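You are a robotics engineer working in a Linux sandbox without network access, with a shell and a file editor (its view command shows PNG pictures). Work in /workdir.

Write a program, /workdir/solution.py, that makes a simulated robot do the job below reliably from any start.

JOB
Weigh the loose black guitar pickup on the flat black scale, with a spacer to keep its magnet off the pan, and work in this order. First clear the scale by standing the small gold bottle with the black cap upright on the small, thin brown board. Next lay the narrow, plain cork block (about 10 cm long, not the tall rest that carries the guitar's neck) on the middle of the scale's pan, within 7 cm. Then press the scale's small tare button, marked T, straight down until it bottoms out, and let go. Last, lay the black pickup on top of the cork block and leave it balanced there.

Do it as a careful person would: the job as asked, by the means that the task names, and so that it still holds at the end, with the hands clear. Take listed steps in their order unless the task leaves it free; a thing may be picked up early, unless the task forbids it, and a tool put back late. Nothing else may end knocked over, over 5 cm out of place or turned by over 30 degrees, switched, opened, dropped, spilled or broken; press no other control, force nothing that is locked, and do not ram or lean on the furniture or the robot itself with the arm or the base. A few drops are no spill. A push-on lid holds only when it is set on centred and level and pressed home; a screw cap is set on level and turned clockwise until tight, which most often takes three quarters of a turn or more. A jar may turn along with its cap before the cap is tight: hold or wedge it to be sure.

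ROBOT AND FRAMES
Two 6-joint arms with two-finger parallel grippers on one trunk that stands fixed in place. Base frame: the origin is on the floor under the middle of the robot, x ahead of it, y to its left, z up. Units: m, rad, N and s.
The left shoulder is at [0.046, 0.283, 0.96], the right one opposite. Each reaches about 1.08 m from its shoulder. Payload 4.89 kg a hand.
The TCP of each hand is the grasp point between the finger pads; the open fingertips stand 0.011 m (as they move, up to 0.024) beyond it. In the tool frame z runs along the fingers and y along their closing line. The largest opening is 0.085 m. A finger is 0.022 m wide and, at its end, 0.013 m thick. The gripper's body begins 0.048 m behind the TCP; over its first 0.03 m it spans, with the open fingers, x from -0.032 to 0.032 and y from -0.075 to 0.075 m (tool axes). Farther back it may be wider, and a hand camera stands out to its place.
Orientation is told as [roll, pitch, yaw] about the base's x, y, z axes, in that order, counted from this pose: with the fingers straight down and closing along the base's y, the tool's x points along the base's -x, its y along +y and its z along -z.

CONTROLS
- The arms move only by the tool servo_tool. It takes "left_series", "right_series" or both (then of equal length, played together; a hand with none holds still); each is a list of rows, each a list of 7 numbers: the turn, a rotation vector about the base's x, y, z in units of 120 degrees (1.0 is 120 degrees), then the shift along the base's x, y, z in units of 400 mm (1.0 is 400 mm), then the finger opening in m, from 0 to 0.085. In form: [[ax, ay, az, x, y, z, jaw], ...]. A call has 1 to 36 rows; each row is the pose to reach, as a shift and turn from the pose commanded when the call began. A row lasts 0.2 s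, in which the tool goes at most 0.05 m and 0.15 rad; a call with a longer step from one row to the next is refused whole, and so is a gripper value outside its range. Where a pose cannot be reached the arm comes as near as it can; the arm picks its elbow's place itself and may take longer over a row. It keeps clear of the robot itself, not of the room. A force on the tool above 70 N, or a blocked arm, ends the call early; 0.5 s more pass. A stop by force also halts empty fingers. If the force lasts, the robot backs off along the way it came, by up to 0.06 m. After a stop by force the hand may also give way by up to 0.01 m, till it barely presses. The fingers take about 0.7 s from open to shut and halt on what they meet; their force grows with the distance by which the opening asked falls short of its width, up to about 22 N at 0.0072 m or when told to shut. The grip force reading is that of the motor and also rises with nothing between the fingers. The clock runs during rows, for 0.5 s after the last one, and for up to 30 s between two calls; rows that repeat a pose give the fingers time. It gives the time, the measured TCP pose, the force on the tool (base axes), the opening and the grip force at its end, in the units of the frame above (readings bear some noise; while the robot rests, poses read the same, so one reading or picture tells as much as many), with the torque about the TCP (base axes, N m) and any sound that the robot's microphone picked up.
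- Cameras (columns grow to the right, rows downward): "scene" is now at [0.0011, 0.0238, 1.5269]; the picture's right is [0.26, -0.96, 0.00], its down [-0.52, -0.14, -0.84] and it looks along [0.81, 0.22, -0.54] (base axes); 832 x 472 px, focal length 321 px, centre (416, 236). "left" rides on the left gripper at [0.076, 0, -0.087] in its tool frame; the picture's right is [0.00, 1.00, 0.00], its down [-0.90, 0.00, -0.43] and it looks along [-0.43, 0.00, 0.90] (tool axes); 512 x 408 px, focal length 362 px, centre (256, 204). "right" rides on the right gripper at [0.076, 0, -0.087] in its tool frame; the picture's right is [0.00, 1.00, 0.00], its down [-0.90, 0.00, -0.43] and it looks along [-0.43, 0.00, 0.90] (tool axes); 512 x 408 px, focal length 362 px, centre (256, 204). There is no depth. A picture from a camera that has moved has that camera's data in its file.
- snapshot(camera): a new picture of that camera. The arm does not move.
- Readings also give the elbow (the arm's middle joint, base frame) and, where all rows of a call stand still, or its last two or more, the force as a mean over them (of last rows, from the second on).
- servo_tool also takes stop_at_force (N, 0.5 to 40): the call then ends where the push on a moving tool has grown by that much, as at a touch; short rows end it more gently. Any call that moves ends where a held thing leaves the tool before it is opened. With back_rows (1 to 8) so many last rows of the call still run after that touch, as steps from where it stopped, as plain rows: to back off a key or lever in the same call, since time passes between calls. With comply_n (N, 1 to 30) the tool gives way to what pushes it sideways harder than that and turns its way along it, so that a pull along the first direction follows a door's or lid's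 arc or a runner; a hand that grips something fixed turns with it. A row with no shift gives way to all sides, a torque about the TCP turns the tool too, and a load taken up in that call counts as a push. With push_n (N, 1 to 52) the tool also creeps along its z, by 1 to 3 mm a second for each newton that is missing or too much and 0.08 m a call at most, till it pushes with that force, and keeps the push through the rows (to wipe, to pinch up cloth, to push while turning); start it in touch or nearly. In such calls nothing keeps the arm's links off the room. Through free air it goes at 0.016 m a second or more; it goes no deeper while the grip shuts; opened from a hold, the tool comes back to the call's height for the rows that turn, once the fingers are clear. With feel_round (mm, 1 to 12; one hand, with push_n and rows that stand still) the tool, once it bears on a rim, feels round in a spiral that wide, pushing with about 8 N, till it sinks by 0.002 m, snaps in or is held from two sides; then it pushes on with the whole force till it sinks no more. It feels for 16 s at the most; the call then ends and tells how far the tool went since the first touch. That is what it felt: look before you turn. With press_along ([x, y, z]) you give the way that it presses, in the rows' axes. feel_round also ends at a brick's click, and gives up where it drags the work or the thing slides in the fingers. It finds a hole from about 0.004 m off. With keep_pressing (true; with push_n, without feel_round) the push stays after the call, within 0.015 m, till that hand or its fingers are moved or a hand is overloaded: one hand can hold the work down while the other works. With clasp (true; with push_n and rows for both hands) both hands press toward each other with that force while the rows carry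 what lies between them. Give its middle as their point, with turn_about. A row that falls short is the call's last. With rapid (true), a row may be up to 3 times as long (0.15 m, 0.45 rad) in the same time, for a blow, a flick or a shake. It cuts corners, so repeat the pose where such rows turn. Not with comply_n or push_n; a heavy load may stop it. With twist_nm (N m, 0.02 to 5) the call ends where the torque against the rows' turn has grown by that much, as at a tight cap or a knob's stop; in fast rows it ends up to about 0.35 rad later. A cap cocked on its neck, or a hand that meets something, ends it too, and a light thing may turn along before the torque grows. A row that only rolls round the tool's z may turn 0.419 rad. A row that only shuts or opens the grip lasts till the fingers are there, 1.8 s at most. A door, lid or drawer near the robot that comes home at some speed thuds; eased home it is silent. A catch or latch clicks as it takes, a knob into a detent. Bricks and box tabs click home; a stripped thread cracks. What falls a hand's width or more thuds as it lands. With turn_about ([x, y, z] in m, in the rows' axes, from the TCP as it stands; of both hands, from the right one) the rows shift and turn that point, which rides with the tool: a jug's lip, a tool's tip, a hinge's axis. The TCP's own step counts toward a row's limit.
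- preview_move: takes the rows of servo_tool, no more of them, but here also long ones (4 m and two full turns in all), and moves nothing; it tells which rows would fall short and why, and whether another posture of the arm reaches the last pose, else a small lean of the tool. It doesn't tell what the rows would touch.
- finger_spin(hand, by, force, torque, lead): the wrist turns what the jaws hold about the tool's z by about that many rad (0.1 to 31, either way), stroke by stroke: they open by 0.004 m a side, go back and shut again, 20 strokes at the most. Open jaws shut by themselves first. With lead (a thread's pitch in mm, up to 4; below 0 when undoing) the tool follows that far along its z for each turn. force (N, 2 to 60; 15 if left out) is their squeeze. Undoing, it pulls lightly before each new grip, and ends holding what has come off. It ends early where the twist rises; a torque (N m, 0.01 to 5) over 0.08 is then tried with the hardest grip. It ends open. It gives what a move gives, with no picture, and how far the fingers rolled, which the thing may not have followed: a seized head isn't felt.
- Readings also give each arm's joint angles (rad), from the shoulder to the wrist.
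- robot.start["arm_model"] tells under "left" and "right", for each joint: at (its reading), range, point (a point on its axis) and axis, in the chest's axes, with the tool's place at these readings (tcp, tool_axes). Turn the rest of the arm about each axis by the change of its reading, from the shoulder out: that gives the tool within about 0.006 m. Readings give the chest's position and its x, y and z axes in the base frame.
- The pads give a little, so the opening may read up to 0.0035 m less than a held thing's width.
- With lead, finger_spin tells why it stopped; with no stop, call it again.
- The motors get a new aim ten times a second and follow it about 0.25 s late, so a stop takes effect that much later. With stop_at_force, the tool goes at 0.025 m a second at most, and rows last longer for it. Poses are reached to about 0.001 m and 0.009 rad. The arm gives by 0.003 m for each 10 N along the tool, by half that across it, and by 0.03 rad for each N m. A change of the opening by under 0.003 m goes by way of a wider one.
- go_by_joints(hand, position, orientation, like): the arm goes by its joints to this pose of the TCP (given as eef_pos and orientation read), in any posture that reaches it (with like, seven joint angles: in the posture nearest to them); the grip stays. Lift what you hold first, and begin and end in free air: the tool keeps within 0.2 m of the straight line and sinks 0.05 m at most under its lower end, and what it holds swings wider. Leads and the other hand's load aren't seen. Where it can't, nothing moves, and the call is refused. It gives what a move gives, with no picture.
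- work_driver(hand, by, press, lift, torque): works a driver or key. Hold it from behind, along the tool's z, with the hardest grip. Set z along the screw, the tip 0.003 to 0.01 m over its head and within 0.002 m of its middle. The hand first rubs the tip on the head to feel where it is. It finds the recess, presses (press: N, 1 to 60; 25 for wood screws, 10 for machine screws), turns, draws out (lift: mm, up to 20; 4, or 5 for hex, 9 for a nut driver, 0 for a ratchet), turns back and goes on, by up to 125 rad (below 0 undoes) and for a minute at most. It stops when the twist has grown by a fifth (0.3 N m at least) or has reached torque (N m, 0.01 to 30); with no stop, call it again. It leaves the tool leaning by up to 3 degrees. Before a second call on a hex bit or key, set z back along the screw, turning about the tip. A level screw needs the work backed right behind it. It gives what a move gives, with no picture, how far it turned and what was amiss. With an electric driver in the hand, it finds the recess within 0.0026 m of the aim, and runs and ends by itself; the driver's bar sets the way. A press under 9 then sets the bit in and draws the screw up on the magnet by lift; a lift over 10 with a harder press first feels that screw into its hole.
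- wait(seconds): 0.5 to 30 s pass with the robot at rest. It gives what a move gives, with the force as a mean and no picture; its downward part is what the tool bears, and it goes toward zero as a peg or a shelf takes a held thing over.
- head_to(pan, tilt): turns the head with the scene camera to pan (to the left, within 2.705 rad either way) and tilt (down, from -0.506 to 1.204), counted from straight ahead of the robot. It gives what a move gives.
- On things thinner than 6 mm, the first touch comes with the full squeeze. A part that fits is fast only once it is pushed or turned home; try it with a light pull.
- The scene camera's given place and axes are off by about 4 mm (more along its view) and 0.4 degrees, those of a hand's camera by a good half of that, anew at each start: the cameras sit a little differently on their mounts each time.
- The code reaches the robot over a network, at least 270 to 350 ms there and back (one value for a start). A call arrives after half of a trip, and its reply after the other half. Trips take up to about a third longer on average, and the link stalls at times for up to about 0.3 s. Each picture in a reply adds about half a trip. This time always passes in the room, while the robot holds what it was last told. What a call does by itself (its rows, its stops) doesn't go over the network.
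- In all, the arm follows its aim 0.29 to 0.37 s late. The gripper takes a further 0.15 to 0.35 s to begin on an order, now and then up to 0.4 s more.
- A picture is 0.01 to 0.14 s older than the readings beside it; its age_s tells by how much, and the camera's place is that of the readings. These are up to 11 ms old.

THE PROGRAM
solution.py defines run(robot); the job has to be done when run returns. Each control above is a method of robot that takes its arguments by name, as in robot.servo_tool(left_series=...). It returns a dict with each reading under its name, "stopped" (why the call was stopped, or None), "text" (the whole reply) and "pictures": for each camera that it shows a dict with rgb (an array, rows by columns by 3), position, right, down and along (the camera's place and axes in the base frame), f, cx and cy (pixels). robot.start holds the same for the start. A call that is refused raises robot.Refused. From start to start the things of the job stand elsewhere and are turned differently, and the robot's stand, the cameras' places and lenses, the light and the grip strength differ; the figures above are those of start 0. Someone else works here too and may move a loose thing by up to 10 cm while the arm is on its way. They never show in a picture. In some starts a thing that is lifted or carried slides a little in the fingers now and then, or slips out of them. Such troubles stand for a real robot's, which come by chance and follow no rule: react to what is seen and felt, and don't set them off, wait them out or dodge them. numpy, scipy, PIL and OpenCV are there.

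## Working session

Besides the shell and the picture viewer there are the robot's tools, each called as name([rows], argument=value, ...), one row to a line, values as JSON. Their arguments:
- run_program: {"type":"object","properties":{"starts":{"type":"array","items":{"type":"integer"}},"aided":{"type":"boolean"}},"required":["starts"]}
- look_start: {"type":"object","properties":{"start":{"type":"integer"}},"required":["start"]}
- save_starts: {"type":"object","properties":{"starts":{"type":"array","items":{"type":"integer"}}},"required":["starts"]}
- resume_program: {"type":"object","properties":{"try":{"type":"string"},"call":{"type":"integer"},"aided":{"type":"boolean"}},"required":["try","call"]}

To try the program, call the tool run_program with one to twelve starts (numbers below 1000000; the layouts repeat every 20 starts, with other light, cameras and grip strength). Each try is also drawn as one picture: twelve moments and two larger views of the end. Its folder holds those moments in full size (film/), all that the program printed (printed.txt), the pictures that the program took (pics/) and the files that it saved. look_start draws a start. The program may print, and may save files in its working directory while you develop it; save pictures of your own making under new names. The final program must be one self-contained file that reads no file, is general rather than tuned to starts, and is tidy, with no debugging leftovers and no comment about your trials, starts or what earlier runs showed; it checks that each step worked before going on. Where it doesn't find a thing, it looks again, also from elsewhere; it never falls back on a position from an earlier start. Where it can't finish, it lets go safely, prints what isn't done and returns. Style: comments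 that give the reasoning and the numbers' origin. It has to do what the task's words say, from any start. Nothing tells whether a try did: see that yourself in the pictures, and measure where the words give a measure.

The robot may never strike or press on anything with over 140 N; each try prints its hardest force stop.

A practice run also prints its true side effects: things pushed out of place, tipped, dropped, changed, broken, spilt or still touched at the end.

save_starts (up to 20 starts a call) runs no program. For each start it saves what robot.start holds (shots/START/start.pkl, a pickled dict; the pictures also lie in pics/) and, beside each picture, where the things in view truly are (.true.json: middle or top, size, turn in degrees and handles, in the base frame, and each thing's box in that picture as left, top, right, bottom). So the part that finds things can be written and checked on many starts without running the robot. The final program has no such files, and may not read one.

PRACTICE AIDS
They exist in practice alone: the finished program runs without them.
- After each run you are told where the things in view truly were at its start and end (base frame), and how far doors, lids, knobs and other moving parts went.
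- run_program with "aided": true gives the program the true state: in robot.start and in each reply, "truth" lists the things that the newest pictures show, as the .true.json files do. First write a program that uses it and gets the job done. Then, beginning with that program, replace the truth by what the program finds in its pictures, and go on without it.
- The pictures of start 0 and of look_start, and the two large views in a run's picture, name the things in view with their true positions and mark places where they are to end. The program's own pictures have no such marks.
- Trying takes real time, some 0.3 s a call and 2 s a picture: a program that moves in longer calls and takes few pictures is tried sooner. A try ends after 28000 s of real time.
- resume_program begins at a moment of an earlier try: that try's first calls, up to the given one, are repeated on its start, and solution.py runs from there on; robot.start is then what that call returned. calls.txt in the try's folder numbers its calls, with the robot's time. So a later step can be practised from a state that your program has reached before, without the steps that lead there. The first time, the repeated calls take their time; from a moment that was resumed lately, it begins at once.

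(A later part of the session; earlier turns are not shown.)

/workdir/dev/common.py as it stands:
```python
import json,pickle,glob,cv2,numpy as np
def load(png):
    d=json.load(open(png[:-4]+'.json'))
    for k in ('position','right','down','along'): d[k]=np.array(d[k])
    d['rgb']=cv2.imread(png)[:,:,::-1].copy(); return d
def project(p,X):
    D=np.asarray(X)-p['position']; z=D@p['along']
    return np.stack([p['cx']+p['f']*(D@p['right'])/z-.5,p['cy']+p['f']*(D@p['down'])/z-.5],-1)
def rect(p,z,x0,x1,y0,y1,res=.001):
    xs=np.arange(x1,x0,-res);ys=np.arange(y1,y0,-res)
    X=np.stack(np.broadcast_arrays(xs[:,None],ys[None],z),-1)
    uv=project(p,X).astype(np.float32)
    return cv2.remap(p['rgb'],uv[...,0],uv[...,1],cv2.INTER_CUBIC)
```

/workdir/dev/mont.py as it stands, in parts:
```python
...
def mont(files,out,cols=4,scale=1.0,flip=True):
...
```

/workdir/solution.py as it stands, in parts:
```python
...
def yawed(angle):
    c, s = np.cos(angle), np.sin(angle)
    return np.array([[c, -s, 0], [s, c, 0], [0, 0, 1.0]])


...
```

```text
   pickup pre right 116.8 5 [0.7729, -0.3617, 0.8875] [0.006, 0.0, 0.04] F [0.2, -0.6, 0.4] w 0.0712  
   pickup at right 120.0 2 [0.7728, -0.3616, 0.8877] [0.006, 0.0, 0.04] F [-0.8, 0.4, -0.1] w 0.0406  
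   pickup carry right 125.7 23 [0.7753, -0.0519, 0.9628] [0.0, 0.004, -0.003] F [0.8, -0.1, -1.9] w 0.0406  
      truth pickup [ 0.775 -0.052  0.945] 180.0 0
   pickup over right 128.2 6 [0.7777, -0.05, 0.9441] [0.002, -0.004, -0.005] F [0.9, -0.3, 1.5] w 0.0406 stopped in row 5 (right hand): the force on the tool changed by as muc 
      truth pickup [ 0.777 -0.05   0.926] 180.0 0
   pickup release right 130.0 2 [0.7776, -0.0499, 0.9441] [-0.007, -0.004, 0.005] F [0.5, -0.1, -0.6] w 0.0471  
   pickup release right 132.0 2 [0.7776, -0.0499, 0.9441] [-0.007, -0.004, 0.005] F [-0.7, -0.1, -0.3] w 0.0649  
   pickup release right 133.9 5 [0.7773, -0.0496, 1.0032] [0.002, -0.003, 0.005] F [0.0, 0.6, 0.8] w 0.0649  
   pickup release right 135.8 4 [0.757, -0.05, 1.061] [0.004, -0.005, 0.304] F [0.3, -0.1, -0.4] w 0.0852  
pickup placed [0. 0. 0.]
   pickup after right 140.3 15 [0.5002, -0.5011, 1.1492] [0.0, 0.003, 0.002] F [0.5, -0.4, -0.3] w 0.0852

start 8: the program ran to its end; ended at 122 s after 61 calls; force stops 0; side effects: none; picture: runs/003_start8/film.png
truly, at the start (base frame, m): gold touch-up bottle middle [0.778, 0.0, 0.909], turned -90.0 degrees; fibreboard offcut middle [0.805, 0.311, 0.863], turned -3.0 degrees; cork block middle [0.776, 0.186, 0.879], turned -1.0 degrees; parts scale pan top [0.778, 0.0, 0.878], turned -90.0 degrees; parts scale tare button middle [0.674, -0.055, 0.879], slid to -0.0 (shut 0.0, open 0.002); black spare pickup middle [0.808, -0.336, 0.87], turned 57.0 degrees; gold touch-up bottle cap middle [0.778, 0.0, 0.94], turned -90.0 degrees
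truly, at the end (base frame, m): gold touch-up bottle middle [0.807, 0.31, 0.897], turned -75.0 degrees; fibreboard offcut middle [0.805, 0.311, 0.863], turned -3.0 degrees; cork block middle [0.779, 0.0, 0.897], turned 0.0 degrees; parts scale pan top [0.778, 0.0, 0.878], turned -90.0 degrees; parts scale tare button middle [0.674, -0.055, 0.879], slid to -0.0 (shut 0.0, open 0.002); black spare pickup middle [0.781, -0.005, 0.926], turned 0.0 degrees; gold touch-up bottle cap middle [0.807, 0.31, 0.928], turned -75.0 degrees
truly, parts that move: parts scale tare button slides from 0 (shut) to 2 (open) mm: -0 at the start, -0 to 1.7 on the way, -0 at the end; pickup selector switch turns from -22 (shut) to 22 (open) degrees: -0 at the start, -0 to -0 on the way, -0 at the end; bass thumbwheel turns from 0 (shut) to 360 (open) degrees: 0 at the start, 0 to 0 on the way, 0 at the end; tailpiece turns from 0 (shut) to 110 (open) degrees: -0 at the start, -0 to -0 on the way, -0 at the end; top tool chest drawer slides from 0 (shut) to 375 (open) mm: 0 at the start, 0 to 0 on the way, 0 at the end; second tool chest drawer slides from 0 (shut) to 375 (open) mm: 0 at the start, 0 to 0 on the way, 0 at the end; third tool chest drawer slides from 0 (shut) to 375 (open) mm: 0 at the start, 0 to 0 on the way, 0 at the end
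eft 70.5 5 [0.7595, 0.0005, 1.0598] [-0.005, -0.001, -0.37] F [-0.9, 0.6, -0.5] w 0.0855  
cork placed [0.001 0.    0.   ]
   cork after left 75.2 16 [0.4966, 0.4988, 1.1504] [0.004, -0.002, 0.003] F [-0.5, 0.1, -0.3] w 0.0855  
   tare right 79.0 14 [0.6739, -0.0241, 1.0285] [-0.002, 0.003, 0.0] F [-0.2, -0.5, 0.3] w 0.0852  
   tare before right 81.9 4 [0.6748, -0.0535, 0.9171] [0.0, 0.0, 0.002] F [0.0, 0.4, 0.2] w 0.0  
   tare before right 85.5 14 [0.6732, -0.0566, 0.9026] [0.0, -0.001, 0.001] F [-0.5, 0.3, 2.2] w 0.0 stopped in row 14 (right hand): the force on the tool changed by as mu ['heard: click']
{'name': 'parts scale tare button', 'centre': [0.674, -0.055, 0.877], 'handles': [[0.674, -0.055, 0.879]], 'moves': 'slides', 'axis': [0.0, 0.0, -1.0], 'now': 0.0017, 'shut_open': [0.0, 0.002]}
   tare before right 86.8 2 [0.6736, -0.0547, 0.9314] [0.0, 0.0, 0.0] F [0.7, 0.1, -0.1] w 0.0  
   tare before right 88.6 4 [0.674, -0.0261, 1.0309] [0.002, -0.003, 0.0] F [0.8, 0.3, -0.3] w 0.0853  
pickup plan right [ 0.804 -0.333  0.887  0.995  0.   ] [0.779 0.    0.943 0.    0.   ] 0.0707
   to pickup right 92.2 10 [0.8046, -0.3321, 1.0254] [-0.002, 0.003, 0.992] F [-0.7, -0.6, 0.0] w 0.0853  
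   pickup hover right 94.4 4 [0.8015, -0.3315, 0.923] [-0.003, 0.0, 1.0] F [-1.0, -1.0, -0.5] w 0.0712  
   pickup pre right 97.5 5 [0.8053, -0.3356, 0.8848] [0.002, -0.004, 0.995] F [-0.3, -0.6, 0.6] w 0.0712  
   pickup at right 100.7 2 [0.8054, -0.3356, 0.8851] [0.002, -0.004, 0.995] F [-0.9, 0.8, 1.0] w 0.0407  
   pickup carry right 106.7 25 [0.7793, 0.0002, 0.9604] [0.002, 0.005, -0.002] F [0.4, -0.6, -0.2] w 0.0407  
      truth pickup [0.781 0.    0.946] 0.0 1
   pickup over right 109.2 6 [0.7795, 0.0001, 0.9411] [0.002, -0.003, -0.002] F [-0.6, -0.1, -0.9] w 0.0407 stopped in row 6 (right hand): the force on the tool changed by as muc 
      truth pickup [0.781 0.    0.926] 0.0 0
   pickup release right 111.5 2 [0.7795, 0.0001, 0.9412] [0.002, -0.003, -0.002] F [-0.2, 0.5, 0.1] w 0.047  
   pickup release right 113.3 2 [0.7795, 0.0001, 0.9412] [0.002, -0.003, -0.002] F [0.3, -0.6, -0.1] w 0.0649  
   pickup release right 115.3 5 [0.7785, 0.0009, 1.0003] [0.002, -0.003, -0.002] F [0.2, -0.4, -0.1] w 0.0649  
   pickup release right 117.3 5 [0.7593, -0.0006, 1.0599] [-0.002, -0.002, 0.366] F [0.3, 0.0, -0.5] w 0.0852  
pickup placed [0.002 0.    0.   ]
   pickup after right 122.0 16 [0.4994, -0.5004, 1.1509] [0.002, 0.002, -0.002] F [-0.4, 0.5, 0.2] w 0.0852

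start 9: the program ran to its end; ended at 115 s after 60 calls; force stops 0; side effects: none; picture: runs/003_start9/film.png
truly, at the start (base frame, m): gold touch-up bottle middle [0.778, -0.1, 0.909], turned -90.0 degrees; fibreboard offcut middle [0.718, 0.185, 0.863], turned -169.0 degrees; cork block middle [0.709, 0.072, 0.879], turned -37.0 degrees; parts scale pan top [0.778, -0.1, 0.878], turned -90.0 degrees; parts scale tare button middle [0.674, -0.155, 0.879], slid to -0.0 (shut 0.0, open 0.002); black spare pickup middle [0.691, -0.433, 0.87], turned -80.0 degrees; gold touch-up bottle cap middle [0.778, -0.1, 0.94], turned -90.0 degrees; parts scale middle [0.76, -0.1, 0.869], turned -90.0 degrees
truly, at the end (base frame, m): gold touch-up bottle middle [0.717, 0.184, 0.897], turned -75.0 degrees; fibreboard offcut middle [0.718, 0.185, 0.863], turned -169.0 degrees; cork block middle [0.778, -0.1, 0.897], turned 0.0 degrees; black spare pickup middle [0.779, -0.105, 0.926], turned 0.0 degrees; gold touch-up bottle cap middle [0.717, 0.184, 0.928], turned -75.0 degrees
truly, parts that move: parts scale tare button slides from 0 (shut) to 2 (open) mm: -0 at the start, -0 to 1.7 on the way, -0 at the end; pickup selector switch turns from -22 (shut) to 22 (open) degrees: -0 at the start, -0 to -0 on the way, -0 at the end; tailpiece turns from 0 (shut) to 110 (open) degrees: -0 at the start, -0 to -0 on the way, -0 at the end; bass thumbwheel turns from 0 (shut) to 360 (open) degrees: 0 at the start, 0 to 0 on the way, 0 at the end; top tool chest drawer slides from 0 (shut) to 375 (open) mm: 0 at the start, 0 to 0 on the way, 0 at the end; second tool chest drawer slides from 0 (shut) to 375 (open) mm: 0 at the start, 0 to 0 on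 the way, 0 at the end; third tool chest drawer slides from 0 (shut) to 375 (open) mm: 0 at the start, 0 to 0 on the way, 0 at the end
8  
   cork release right 68.1 5 [0.7767, -0.1001, 0.9652] [-0.007, 0.0, -0.003] F [0.6, 0.6, 0.3] w 0.0608  
   cork release right 70.1 5 [0.758, -0.1004, 1.0591] [0.007, -0.004, 0.248] F [0.2, 0.2, -0.3] w 0.0853  
cork placed [0. 0. 0.]
   tare right 72.4 4 [0.6749, -0.1251, 1.0309] [-0.003, -0.001, 0.0] F [0.5, -0.6, 0.1] w 0.0853  
   tare before right 74.8 4 [0.6734, -0.1537, 0.9167] [-0.003, 0.007, 0.002] F [-0.6, -0.3, -0.1] w 0.0  
   tare before right 78.2 13 [0.6738, -0.1549, 0.9026] [0.002, -0.005, 0.002] F [-0.8, 0.5, 2.1] w 0.0 stopped in row 12 (right hand): the force on the tool changed by as mu ['heard: click']
{'name': 'parts scale tare button', 'centre': [0.674, -0.155, 0.877], 'handles': [[0.674, -0.155, 0.879]], 'moves': 'slides', 'axis': [0.0, 0.0, -1.0], 'now': 0.0017, 'shut_open': [0.0, 0.002]}
   tare before right 79.7 2 [0.6739, -0.156, 0.9308] [-0.001, 0.004, 0.002] F [0.0, -0.4, -1.1] w 0.0  
   tare before right 81.5 4 [0.6738, -0.1251, 1.0303] [-0.002, 0.0, -0.004] F [0.5, -0.2, 0.6] w 0.0851  
pickup plan right [ 0.696 -0.432  0.887 -1.396  0.   ] [ 0.778 -0.1    0.943  0.     0.   ] 0.0707
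   to pickup right 85.7 12 [0.6964, -0.4321, 1.0266] [0.0, 0.002, -1.398] F [0.3, 0.2, -0.7] w 0.0851  
   pickup hover right 88.0 4 [0.6961, -0.4319, 0.9199] [0.0, 0.0, -1.396] F [0.1, 0.0, 0.6] w 0.0712  
   pickup pre right 91.0 5 [0.6961, -0.4319, 0.8866] [0.0, 0.0, -1.396] F [0.0, -0.8, -0.4] w 0.0712  
   pickup at right 94.2 2 [0.6962, -0.4319, 0.8869] [0.0, 0.0, -1.398] F [0.2, -0.1, 0.1] w 0.0407  
   pickup carry right 100.2 25 [0.7776, -0.0999, 0.9621] [0.001, -0.002, 0.003] F [0.1, -0.3, -1.1] w 0.0407  
      truth pickup [ 0.778 -0.1    0.946] 0.0 0
   pickup over right 103.0 6 [0.7784, -0.1003, 0.9426] [0.001, 0.0, 0.001] F [-0.5, 0.0, 0.1] w 0.0407 stopped in row 6 (right hand): the force on the tool changed by as muc 
      truth pickup [ 0.779 -0.1    0.926] 0.0 0
   pickup release right 104.6 2 [0.7784, -0.1003, 0.9426] [0.001, 0.0, 0.001] F [-0.5, -0.3, -0.5] w 0.047  
   pickup release right 106.4 2 [0.7784, -0.1003, 0.9426] [0.001, 0.0, 0.001] F [-1.1, -0.9, -1.1] w 0.065  
   pickup release right 108.4 5 [0.7784, -0.1004, 1.003] [0.001, -0.002, 0.001] F [-0.4, 0.1, -0.1] w 0.065  
   pickup release right 110.2 4 [0.7578, -0.1, 1.06] [0.002, -0.003, 0.251] F [0.1, 0.1, 0.2] w 0.085  
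pickup placed [0.001 0.    0.   ]
   pickup after right 114.5 14 [0.501, -0.4998, 1.151] [0.002, 0.0, 0.0] F [0.2, -1.2, 0.2] w 0.085

start 10: the program ran to its end; ended at 108 s after 52 calls; force stops 0; side effects: none; picture: runs/003_start10/film.png
truly, at the start (base frame, m): gold touch-up bottle middle [0.828, -0.05, 0.909], turned -90.0 degrees; fibreboard offcut middle [0.73, 0.465, 0.863], turned -129.0 degrees; cork block middle [0.761, 0.114, 0.879], turned 179.0 degrees; parts scale pan top [0.828, -0.05, 0.878], turned -90.0 degrees; parts scale tare button middle [0.724, -0.105, 0.879], slid to -0.0 (shut 0.0, open 0.002); black spare pickup middle [0.782, -0.467, 0.87], turned -11.0 degrees; gold touch-up bottle cap middle [0.828, -0.05, 0.94], turned -90.0 degrees; parts scale middle [0.81, -0.05, 0.869], turned -90.0 degrees
truly, at the end (base frame, m): gold touch-up bottle middle [0.732, 0.465, 0.897], turned -60.0 degrees; fibreboard offcut middle [0.73, 0.465, 0.863], turned -129.0 degrees; cork block middle [0.796, 0.074, 0.879], turned 173.0 degrees; parts scale pan top [0.828, -0.05, 0.878], turned -90.0 degrees; parts scale tare button middle [0.724, -0.105, 0.879], slid to -0.0 (shut 0.0, open 0.002); black spare pickup middle [0.795, 0.07, 0.908], turned -7.0 degrees; gold touch-up bottle cap middle [0.732, 0.465, 0.928], turned -60.0 degrees
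truly, parts that move: parts scale tare button slides from 0 (shut) to 2 (open) mm: -0 at the start, -0 to 1.6 on the way, -0 at the end; pickup selector switch turns from -22 (shut) to 22 (open) degrees: -0 at the start, -0 to -0 on the way, -0 at the end; tailpiece turns from 0 (shut) to 110 (open) degrees: -0 at the start, -0 to -0 on the way, -0 at the end; top tool chest drawer slides from 0 (shut) to 375 (open) mm: 0 at the start, 0 to 0 on the way, 0 at the end; second tool chest drawer slides from 0 (shut) to 375 (open) mm: 0 at the start, 0 to 0 on the way, 0 at the end; spare pot's shaft turns from 0 (shut) to 300 (open) degrees: 0 at the start, 0 to 0 on the way, 0 at the end; heat dial turns from 0 (shut) to 180 (open) degrees: 0 at the start, 0 to 0 on the way, 0 at the end
3, -0.178, -0.019] F [0.6, 0.6, 0.5] w 0.0664  
      truth cork [0.796 0.074 0.879] 173.0 0
no plan
   tare right 61.4 8 [0.7238, -0.0759, 1.0314] [-0.002, 0.0, 0.003] F [0.6, 0.4, -1.0] w 0.0853  
   tare before right 64.3 4 [0.7232, -0.1024, 0.917] [0.0, 0.002, -0.002] F [-0.5, -0.3, 0.8] w 0.0001  
   tare before right 67.6 14 [0.7244, -0.1041, 0.9026] [0.0, 0.002, -0.002] F [-0.4, -0.3, 1.6] w 0.0001 stopped in row 12 (right hand): the force on the tool changed by as mu ['heard: click']
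{'name': 'parts scale tare button', 'centre': [0.724, -0.105, 0.877], 'handles': [[0.724, -0.105, 0.879]], 'moves': 'slides', 'axis': [0.0, 0.0, -1.0], 'now': 0.0016, 'shut_open': [0.0, 0.002]}
   tare before right 69.0 2 [0.7233, -0.1051, 0.9305] [0.0, 0.002, -0.002] F [0.1, -0.1, 0.1] w 0.0001  
   tare before right 70.8 4 [0.725, -0.0747, 1.0322] [0.002, -0.007, 0.002] F [-0.1, -1.4, 0.0] w 0.0849  
pickup plan right [ 0.783 -0.462  0.888 -0.192  0.175] [ 0.796  0.074  0.926 -0.122  0.175] 0.0707
   to pickup right 74.6 11 [0.7827, -0.4632, 1.0295] [0.0, -0.175, -0.192] F [0.5, 0.2, 0.2] w 0.0849  
   pickup hover right 76.9 4 [0.7826, -0.4622, 0.9192] [0.0, -0.171, -0.19] F [0.0, 0.9, -0.5] w 0.0711  
   pickup pre right 79.9 5 [0.7836, -0.4605, 0.8885] [0.0, -0.169, -0.19] F [-0.7, 0.5, 0.2] w 0.0711  
   pickup at right 83.0 2 [0.7836, -0.4605, 0.8889] [0.0, -0.171, -0.192] F [-0.1, 0.3, 0.0] w 0.0409  
   pickup carry right 91.2 36 [0.7962, 0.0723, 0.9446] [0.003, -0.18, -0.124] F [-0.7, -1.1, -1.4] w 0.0409  
      truth pickup [0.796 0.073 0.926] -7.0 1
   pickup carry right 92.4 1 [0.7959, 0.0744, 0.9463] [0.002, -0.173, -0.124] F [-0.1, -0.3, -1.8] w 0.0409  
   pickup over right 95.1 6 [0.7961, 0.0742, 0.927] [-0.007, -0.173, -0.122] F [0.0, 0.0, 2.0] w 0.0409 stopped in row 5 (right hand): the force on the tool changed by as muc 
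      truth pickup [0.796 0.075 0.908] -7.0 0
   pickup release right 96.8 2 [0.796, 0.0743, 0.927] [-0.007, -0.173, -0.122] F [-0.8, 0.4, -0.5] w 0.0466  
   pickup release right 98.8 2 [0.7961, 0.0742, 0.927] [-0.007, -0.173, -0.122] F [-1.6, -0.9, 0.2] w 0.0649  
   pickup release right 100.8 5 [0.7955, 0.0741, 0.9857] [0.001, -0.171, -0.124] F [-0.3, -0.3, -0.1] w 0.0649  
   pickup release right 103.2 7 [0.7357, 0.0555, 1.0598] [-0.002, -0.005, 0.469] F [-0.8, -0.2, -0.3] w 0.0846  
pickup placed [-0.     0.001  0.   ]
   pickup after right 108.1 17 [0.4995, -0.5012, 1.1505] [0.009, 0.004, 0.0] F [-0.5, 0.0, -0.2] w 0.0846

start 11: the program ran to its end; ended at 128 s after 61 calls; force stops 0; side effects: none; picture: runs/003_start11/film.png
truly, at the start (base frame, m): gold touch-up bottle middle [0.728, -0.05, 0.909], turned -90.0 degrees; fibreboard offcut middle [0.679, 0.424, 0.863], turned -47.0 degrees; cork block middle [0.694, 0.196, 0.879], turned -57.0 degrees; parts scale pan top [0.728, -0.05, 0.878], turned -90.0 degrees; parts scale tare button middle [0.624, -0.105, 0.879], slid to -0.0 (shut 0.0, open 0.002); black spare pickup middle [0.623, -0.484, 0.87], turned -57.0 degrees; gold touch-up bottle cap middle [0.728, -0.05, 0.94], turned -90.0 degrees; parts scale middle [0.71, -0.05, 0.869], turned -90.0 degrees
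truly, at the end (base frame, m): gold touch-up bottle middle [0.681, 0.423, 0.897], turned -58.0 degrees; fibreboard offcut middle [0.679, 0.424, 0.863], turned -47.0 degrees; cork block middle [0.727, -0.05, 0.897], turned 0.0 degrees; parts scale pan top [0.728, -0.05, 0.878], turned -90.0 degrees; parts scale tare button middle [0.624, -0.105, 0.879], slid to -0.0 (shut 0.0, open 0.002); black spare pickup middle [0.727, -0.055, 0.926], turned 0.0 degrees; gold touch-up bottle cap middle [0.681, 0.423, 0.928], turned -58.0 degrees
truly, parts that move: parts scale tare button slides from 0 (shut) to 2 (open) mm: -0 at the start, -0 to 1.5 on the way, -0 at the end; pickup selector switch turns from -22 (shut) to 22 (open) degrees: -0 at the start, -0 to -0 on the way, -0 at the end; bass thumbwheel turns from 0 (shut) to 360 (open) degrees: 0 at the start, 0 to 0 on the way, 0 at the end; tailpiece turns from 0 (shut) to 110 (open) degrees: -0 at the start, -0 to -0 on the way, -0 at the end; top tool chest drawer slides from 0 (shut) to 375 (open) mm: 0 at the start, 0 to 0 on the way, 0 at the end; second tool chest drawer slides from 0 (shut) to 375 (open) mm: 0 at the start, 0 to 0 on the way, 0 at the end; third tool chest drawer slides from 0 (shut) to 375 (open) mm: 0 at the start, 0 to 0 on the way, 0 at the end
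rk release left 76.2 6 [0.7057, -0.0491, 1.0609] [-0.002, -0.003, -0.449] F [0.2, -0.1, -0.4] w 0.0849  
cork placed [-0.001  0.     0.   ]
   cork after left 81.0 16 [0.5016, 0.4975, 1.1474] [0.002, 0.004, 0.002] F [-0.3, -0.5, 0.4] w 0.0849  
   tare right 84.8 13 [0.6231, -0.0763, 1.0314] [0.0, 0.0, 0.0] F [-1.2, 0.0, 0.2] w 0.085  
   tare before right 87.1 4 [0.6201, -0.105, 0.9156] [-0.003, -0.002, 0.0] F [0.2, 0.0, 0.4] w 0.0  
   tare before right 90.4 13 [0.6284, -0.1033, 0.9027] [0.005, -0.004, 0.0] F [0.7, -0.3, 1.7] w 0.0 stopped in row 12 (right hand): the force on the tool changed by as mu ['heard: click']
{'name': 'parts scale tare button', 'centre': [0.624, -0.105, 0.878], 'handles': [[0.624, -0.105, 0.879]], 'moves': 'slides', 'axis': [0.0, 0.0, -1.0], 'now': 0.0015, 'shut_open': [0.0, 0.002]}
   tare before right 91.7 2 [0.622, -0.1057, 0.9289] [-0.002, 0.007, 0.0] F [-0.1, -0.2, -0.9] w 0.0  
   tare before right 93.5 4 [0.6237, -0.0737, 1.0316] [-0.002, 0.0, 0.0] F [-1.1, 0.5, 0.1] w 0.0852  
pickup plan right [ 0.627 -0.481  0.887 -0.995  0.   ] [ 0.727 -0.05   0.943 -0.     0.   ] 0.0707
   to pickup right 97.7 12 [0.6326, -0.4811, 1.0284] [-0.002, 0.0, -0.993] F [0.0, 0.1, 0.3] w 0.0852  
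   pickup hover right 100.1 4 [0.6222, -0.4821, 0.9155] [0.002, -0.003, -0.993] F [0.7, 1.4, 0.3] w 0.0711  
   pickup pre right 103.1 4 [0.6277, -0.4823, 0.8887] [0.0, -0.002, -1.002] F [-0.8, -0.7, 0.8] w 0.0711  
   pickup at right 106.2 2 [0.6277, -0.4823, 0.8888] [0.002, -0.004, -1.002] F [-0.2, -0.2, 0.9] w 0.0407  
   pickup carry right 113.5 31 [0.7264, -0.0474, 0.9631] [0.0, 0.007, 0.003] F [1.0, 0.4, -0.6] w 0.0407  
      truth pickup [ 0.725 -0.047  0.945] 1.0 1
   pickup over right 116.2 6 [0.7278, -0.0503, 0.9449] [0.0, 0.002, 0.004] F [-0.4, -0.4, 0.3] w 0.0407 stopped in row 5 (right hand): the force on the tool changed by as muc 
      truth pickup [ 0.727 -0.05   0.926] 0.0 0
   pickup release right 118.2 2 [0.7278, -0.0502, 0.9449] [0.0, 0.002, 0.004] F [-0.1, 1.0, 0.8] w 0.0472  
   pickup release right 120.2 2 [0.7278, -0.0503, 0.9449] [0.0, 0.002, 0.004] F [0.3, 0.6, -0.3] w 0.0651  
   pickup release right 122.2 5 [0.7263, -0.0517, 1.004] [0.0, 0.002, 0.004] F [0.3, 0.5, -0.2] w 0.0651  
   pickup release right 123.9 4 [0.7065, -0.0476, 1.0612] [0.0, -0.001, 0.326] F [0.7, 0.1, -0.2] w 0.0852  
pickup placed [0. 0. 0.]
   pickup after right 128.2 14 [0.5, -0.5043, 1.152] [-0.002, -0.002, 0.004] F [-0.1, -0.8, -0.6] w 0.0852
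```

```bash
cd /workdir; for s in 0 1 2 3 4 5 6 7 8 9 10 11; do echo "== $s"; grep -E "truth|DROPPED|no plan|short" runs/003_start$s/printed.txt | sed 's/  */ /g; s/truth //' | tr '\n' ';' | cut -c1-700; echo; done; grep -B4 -A1 "truth cork" runs/003_start10/printed.txt | cut -c1-150
```

```text
== 0
 bottle [0.802 0.327 0.918] -72.0 0; bottle [0.802 0.328 0.902] -72.0 0; cork [ 0.777 -0.001 0.918] 0.0 1; cork [0.776 0. 0.897] 0.0 0; pickup [ 0.778 -0.001 0.944] -180.0 5; pickup [0.776 0. 0.928] -180.0 4;

== 1
 bottle [0.724 0.469 0.918] -60.0 0; bottle [0.726 0.471 0.902] -60.0 0; cork [0.774 0.001 0.918] 0.0 1; cork [ 0.777 -0.001 0.897] 0.0 0; pickup [ 0.776 -0.002 0.948] 180.0 0; pickup [0.777 0.001 0.926] 180.0 0;

== 2
 bottle [0.731 0.432 0.92 ] -63.0 0; bottle [0.727 0.479 0.921] -60.0 0; bottle [0.728 0.48 0.902] -60.0 0; cork [ 0.778 -0.1 0.917] 180.0 0; cork [ 0.778 -0.1 0.897] 180.0 0; pickup [ 0.779 -0.099 0.946] -180.0 1; pickup [ 0.779 -0.1 0.926] -180.0 0;

== 3
 bottle [0.678 0.397 0.922] -75.0 0; bottle [0.679 0.398 0.902] -75.0 0; cork [0.731 0.082 0.879] -168.0 0;no plan; pickup [0.731 0.083 0.926] 12.0 0; pickup [0.731 0.082 0.908] 12.0 0;

== 4
 bottle [0.725 0.469 0.922] -62.0 0; bottle [0.721 0.499 0.925] -60.0 0; bottle [0.722 0.499 0.902] -60.0 0; cork [ 0.778 -0.049 0.91 ] -180.0 1; cork [ 0.78 -0.051 0.897] -180.0 1; pickup [ 0.779 -0.05 0.945] 180.0 0; pickup [ 0.781 -0.051 0.926] 180.0 0;

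== 5
 bottle [0.64 0.358 0.92 ] -73.0 1; bottle [0.639 0.361 0.902] -73.0 1; cork [ 0.727 -0.049 0.911] 180.0 1; cork [ 0.729 -0.051 0.897] -180.0 0; pickup [ 0.729 -0.05 0.945] 0.0 0; pickup [ 0.727 -0.051 0.926] 0.0 0;

== 6
 bottle [0.814 0.438 0.919] -61.0 0; bottle [0.816 0.502 0.921] -57.0 1; bottle [0.819 0.501 0.902] -57.0 0; cork [ 0.779 -0.1 0.912] -180.0 3; cork [ 0.778 -0.1 0.898] -180.0 1; pickup [ 0.744 -0.28 0.87 ] -21.0 0;DROPPED pickup; pickup [ 0.779 -0.102 0.944] 0.0 0; pickup [ 0.779 -0.099 0.926] 0.0 0;

== 7
 bottle [0.812 0.265 0.923] -73.0 1; bottle [0.812 0.264 0.902] -73.0 0; cork [ 0.777 -0.051 0.913] 180.0 0; cork [ 0.777 -0.05 0.897] -180.0 0; pickup [ 0.772 -0.361 0.87 ] -178.0 0;DROPPED pickup; pickup [ 0.775 -0.052 0.945] 180.0 0; pickup [ 0.777 -0.05 0.926] 180.0 0;

== 8
 bottle [0.806 0.311 0.924] -75.0 1; bottle [0.808 0.31 0.902] -75.0 0; cork [0.78 0.001 0.915] 0.0 0; cork [0.779 0. 0.897] 0.0 1; pickup [0.781 0. 0.946] 0.0 1; pickup [0.781 0. 0.926] 0.0 0;

== 9
 bottle [0.717 0.185 0.922] -75.0 1; bottle [0.717 0.184 0.902] -75.0 1; cork [ 0.78 -0.1 0.917] 0.0 0; cork [ 0.778 -0.1 0.897] 0.0 0; pickup [ 0.778 -0.1 0.946] 0.0 0; pickup [ 0.779 -0.1 0.926] 0.0 0;

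== 10
 bottle [0.731 0.466 0.921] -60.0 0; bottle [0.732 0.464 0.902] -60.0 1; cork [0.796 0.074 0.879] 173.0 0;no plan; pickup [0.796 0.073 0.926] -7.0 1; pickup [0.796 0.075 0.908] -7.0 0;

== 11
 bottle [ 0.728 -0.047 0.914] -88.0 0; bottle [0.68 0.425 0.919] -58.0 0; bottle [0.681 0.423 0.902] -58.0 0; cork [ 0.728 -0.05 0.917] 0.0 0; cork [ 0.727 -0.05 0.897] 0.0 0; pickup [ 0.725 -0.047 0.945] 1.0 1; pickup [ 0.727 -0.05 0.926] 0.0 0;

cork plan right [ 0.761  0.114  0.888 -0.017  0.175] [ 0.828 -0.05   0.906 -0.     0.175] 0.066
   bottle after left 51.3 7 [0.5027, 0.5006, 1.1492] [-0.002, 0.0, -0.002] F [0.1, 0.1, 0.0] w 0.0854  
   to cork right 55.9 18 [0.7598, 0.1153, 1.0277] [-0.005, -0.173, -0.016] F [-0.3, 0.1, -0.1] w 0.0856  
   cork hover right 58.2 4 [0.7628, 0.1119, 0.9388] [0.003, -0.178, -0.019] F [0.6, 0.6, 0.5] w 0.0664  
      truth cork [0.796 0.074 0.879] 173.0 0
no plan
```

```bash
cd /workdir; cat >> dev/common.py <<'EOF'
def dataset(pattern):
    """list of (png, phase, truth dict by name)"""
    out=[]
    for d in sorted(glob.glob(pattern)):
        try: recs=[json.loads(l) for l in open(d+'/truth.jsonl')]
        except FileNotFoundError: continue
        pngs=[f for f in sorted(glob.glob(d+'/pics/*.png')) if '/000_' not in f]
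        assert len(pngs)==len(recs),(d,len(pngs),len(recs))
        for f,r in zip(pngs,recs): out.append((f,r['phase'],{t['name']:t for t in r['truth']}))
    return out
EOF
python3 - <<'EOF'
import sys; sys.path.insert(0,'dev')
from common import *; from mont import mont
D=dataset('runs/003_*'); print(len(D))
mont([f for f,p,t in D if p=='cork hover'][:12],'dev/m1.png',4,.8)
mont([f for f,p,t in D if p=='bottle over'][:4]+[f for f,p,t in D if p=='bottle after'][:4]+[f for f,p,t in D if p=='pickup after'][:4],'dev/m2.png',4,.8)
EOF
```

```text
244
```

View /workdir/dev/m1.png

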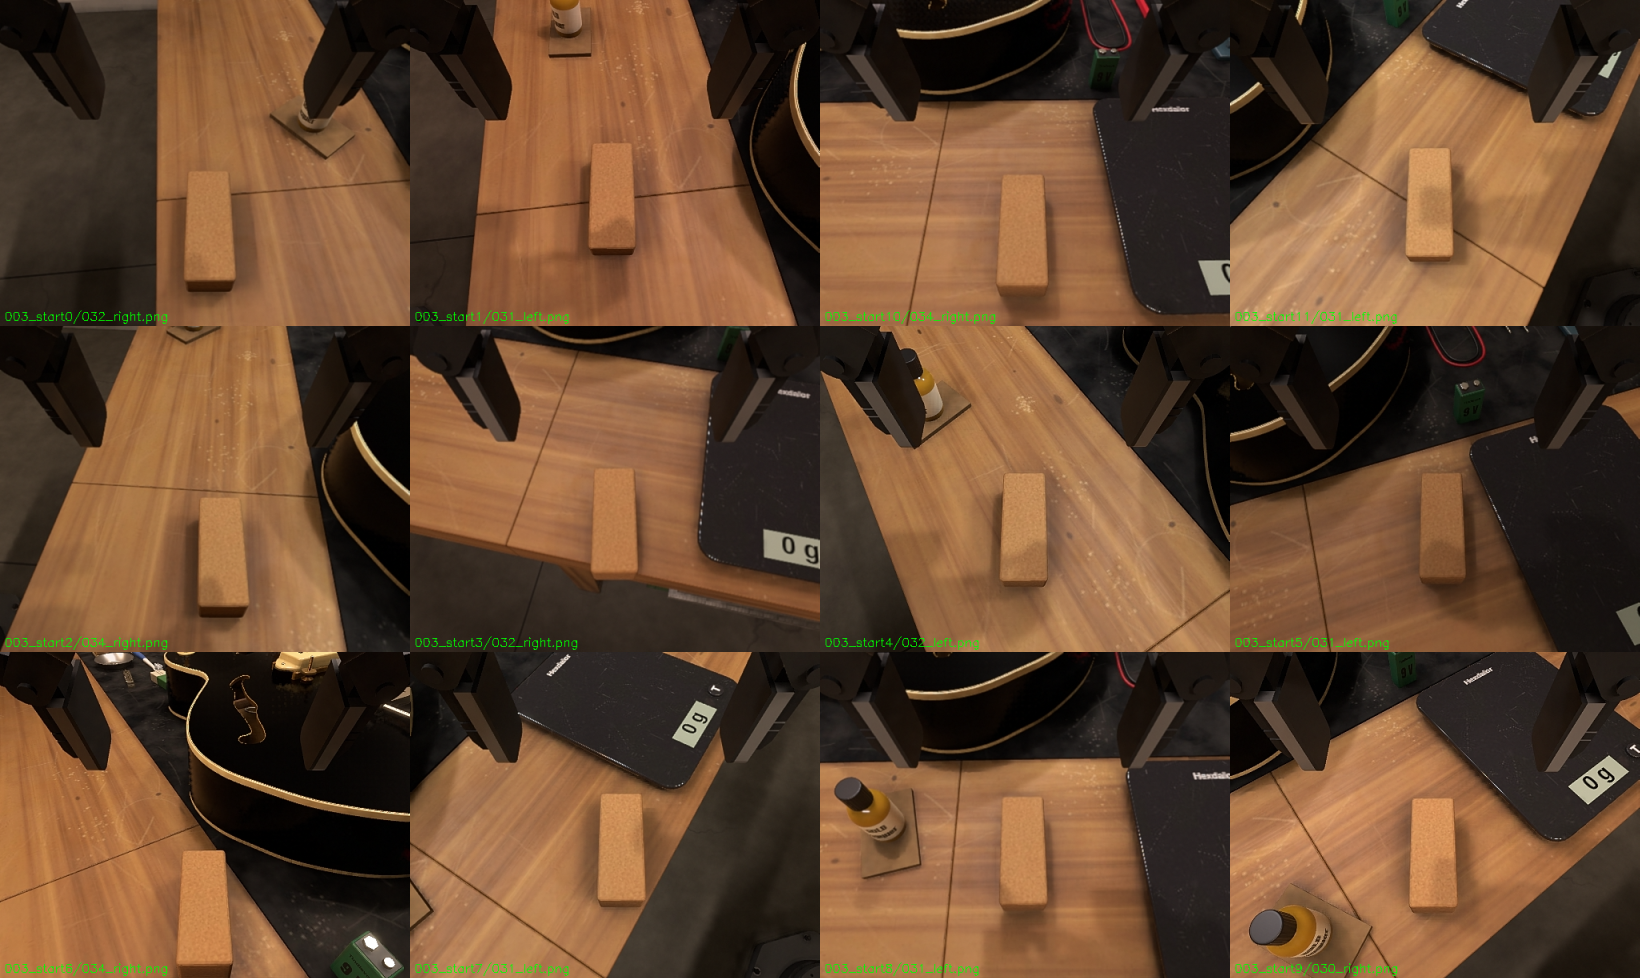

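View /workdir/dev/m2.png

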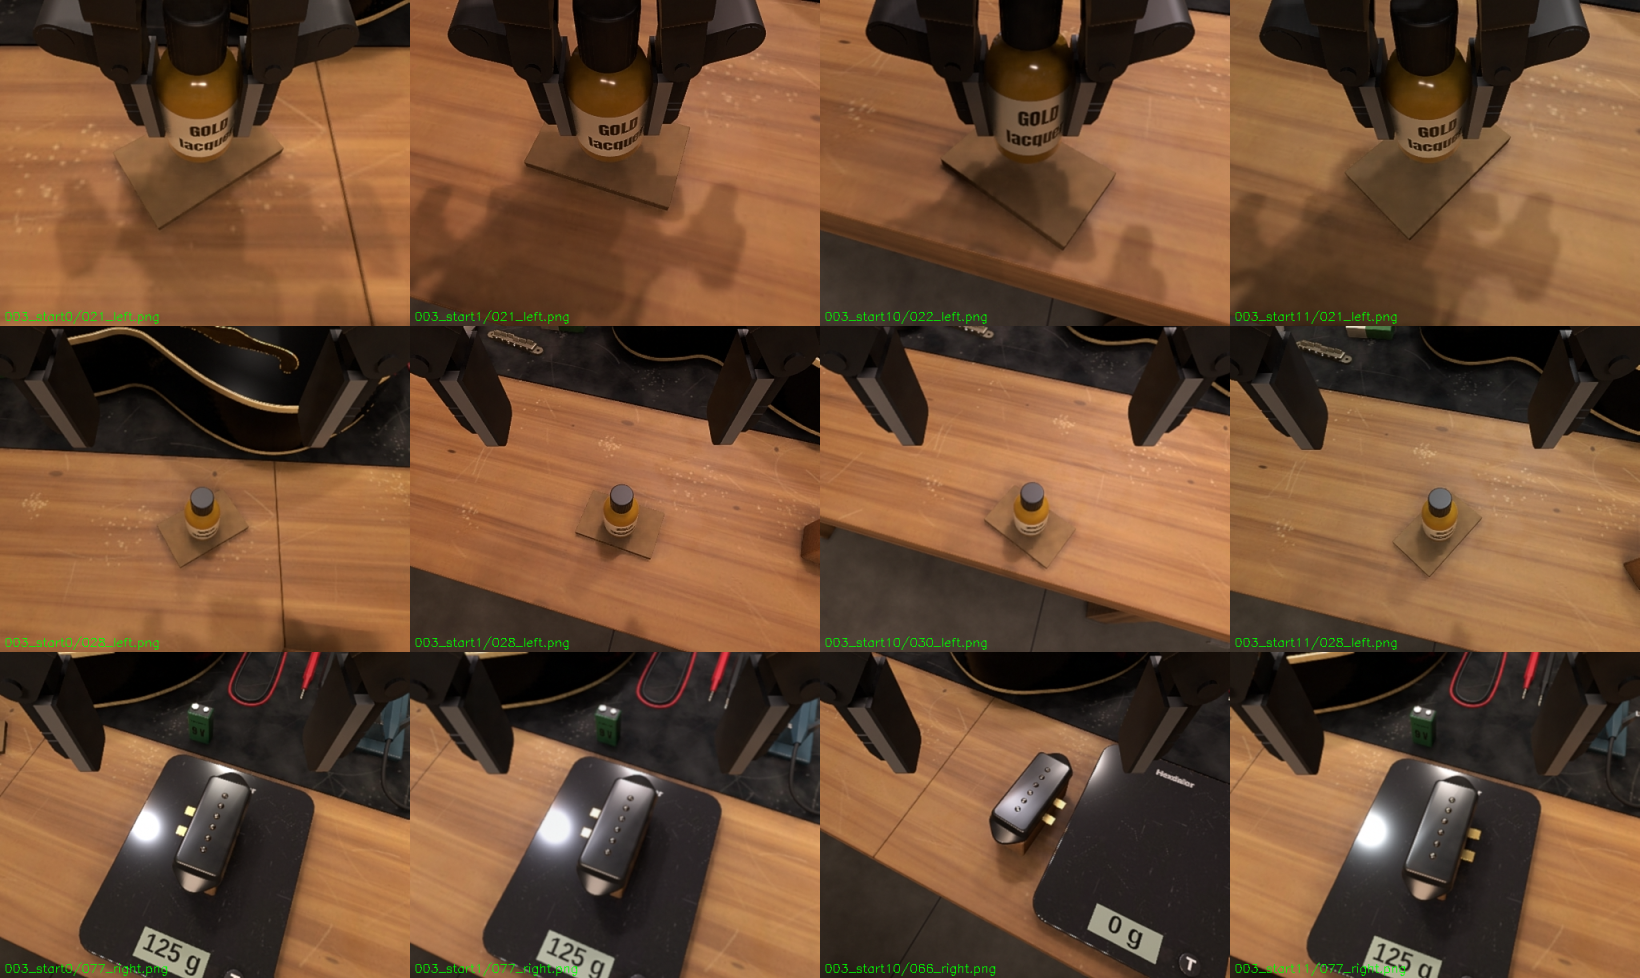

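```bash
cd /workdir; python3 - <<'EOF'
import sys; sys.path.insert(0,'dev')
from common import *
import solution as S
D=dataset('runs/003_*')
rng=np.random.default_rng(0)
st={}
def feat(rgb):
    g=np.log(cv2.GaussianBlur(rgb.astype(np.float32),(0,0),1.0)+6)
    return np.stack([g.mean(2),g[...,0]-g[...,1],g[...,1]-g[...,2]],-1)
for f,ph,T in D:
    if ph not in('survey','cork hover','bottle hover','pickup hover','bottle after','cork after','bottle over','tare before'): continue
    p=load(f); F=feat(p['rgb'])
    def samp(X):
        uv=project(p,X).round().astype(int); ok=(uv[:,0]>=0)&(uv[:,0]<512)&(uv[:,1]>=0)&(uv[:,1]<250)
        return F[uv[ok,1],uv[ok,0]]
    m=(F[...,1]>.2)&(F[...,2]>.2)&(F[...,0]>3.6)
    w=np.median(F[m],0); st.setdefault('wood abs',[]).append(w[None]); st.setdefault('wood',[]).append(F[m][::50]-w)
    for n,t in T.items():
        c=np.array(t.get('centre',t.get('top'))); R=S.yawed(np.radians(t.get('yaw',0))); u=rng.uniform(-.4,.4,(200,3))
        if n in('cork block','fibreboard offcut','black spare pickup'):
            if n[0]=='f' and ph.startswith('bottle') : continue
            u[:,2]=.5; st.setdefault(n,[]).append(samp(c+(u*t['size']*([.7,.7,1] if n[0]=='b' else 1))@R.T)-w)
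        if n=='parts scale pan': u[:,2]=0; st.setdefault(n,[]).append(samp(c+u*.14)-w)
        if n=='parts scale tare button': u[:,2]=0; st.setdefault('display',[]).append(samp(c+[0,.055,0]+u*[.026,.06,0])-w)
        if n=='gold touch-up bottle':
            d=p['position']-c; a=np.arctan2(d[1],d[0])+u[:,0]*2
            st.setdefault('shoulder',[]).append(samp(c+np.c_[.015*np.cos(a),.015*np.sin(a),.012+u[:,1]*.008])-w)
            st.setdefault('label',[]).append(samp(c+np.c_[.016*np.cos(a),.016*np.sin(a),-.012+u[:,1]*.025])-w)
        if n.endswith('cap'): u[:,2]=.5; st.setdefault('cap',[]).append(samp(c+u*[.014,.014,.019])-w)
np.set_printoptions(precision=2,suppress=True,linewidth=200)
for k,v in st.items():
    a=np.vstack(v); print(k.ljust(20),len(a),*[np.percentile(a[:,i],[2,16,50,84,98]) for i in range(3)])
p=load('runs/003_start4/pics/002_left.png'); p2=load('runs/003_start3/pics/032_right.png'); p3=load('runs/003_start1/pics/021_left.png')
rows=[]
for q in (p,p2,p3):
    F=feat(q['rgb']); m=(F[...,1]>.2)&(F[...,2]>.2)&(F[...,0]>3.6); F=F-np.median(F[m],0)
    rows.append(np.hstack([np.clip(128+F[...,i]*k,0,255) for i,k in enumerate((200,700,500))]))
cv2.imwrite('dev/m1.png',np.vstack(rows))
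EOF
```

```text
wood abs             120 [4.44 4.67 4.76 4.86 4.94] [0.26 0.33 0.37 0.4  0.43] [0.39 0.41 0.44 0.47 0.5 ]
wood                 256567 [-0.88 -0.23 -0.    0.12  0.25] [-0.17 -0.03 -0.    0.03  0.07] [-0.22 -0.07  0.    0.05  0.11]
shoulder             9206 [-1.04 -0.69 -0.51 -0.33  0.11] [-0.14  0.03  0.07  0.1   0.13] [-0.15  0.39  0.84  0.96  1.05]
label                11328 [-1.18 -0.63 -0.29 -0.03  0.19] [-0.19 -0.17 -0.13 -0.07  0.02] [-0.24 -0.19 -0.13 -0.04  0.16]
fibreboard offcut    3140 [-0.63 -0.14 -0.07 -0.    0.05] [-0.08 -0.06 -0.05 -0.02  0.04] [-0.1  -0.04 -0.02  0.    0.28]
cork block           9178 [-0.02  0.11  0.15  0.18  0.23] [-0.04 -0.02 -0.01  0.    0.02] [-0.01  0.    0.02  0.04  0.07]
parts scale pan      9817 [-1.51 -1.1  -0.89 -0.22  0.52] [-0.36 -0.28 -0.23 -0.1   0.06] [-0.49 -0.44 -0.4  -0.17  0.62]
display              9046 [-1.07 -0.28  0.31  0.41  0.51] [-0.37 -0.36 -0.35 -0.34 -0.28] [-0.37 -0.33 -0.31 -0.28 -0.21]
black spare pickup   7165 [-1.18 -0.95 -0.63 -0.19  0.34] [-0.3  -0.27 -0.25 -0.22 -0.08] [-0.43 -0.37 -0.34 -0.3  -0.11]
cap                  8000 [-0.85 -0.6  -0.32 -0.06 -0.01] [-0.33 -0.32 -0.29 -0.26 -0.17] [-0.45 -0.43 -0.41 -0.39 -0.3 ][ WARN:0@4.081] global loadsave.cpp:1063 imwrite_ Unsupported depth image for selected encoder is fallbacked to CV_8U.
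```

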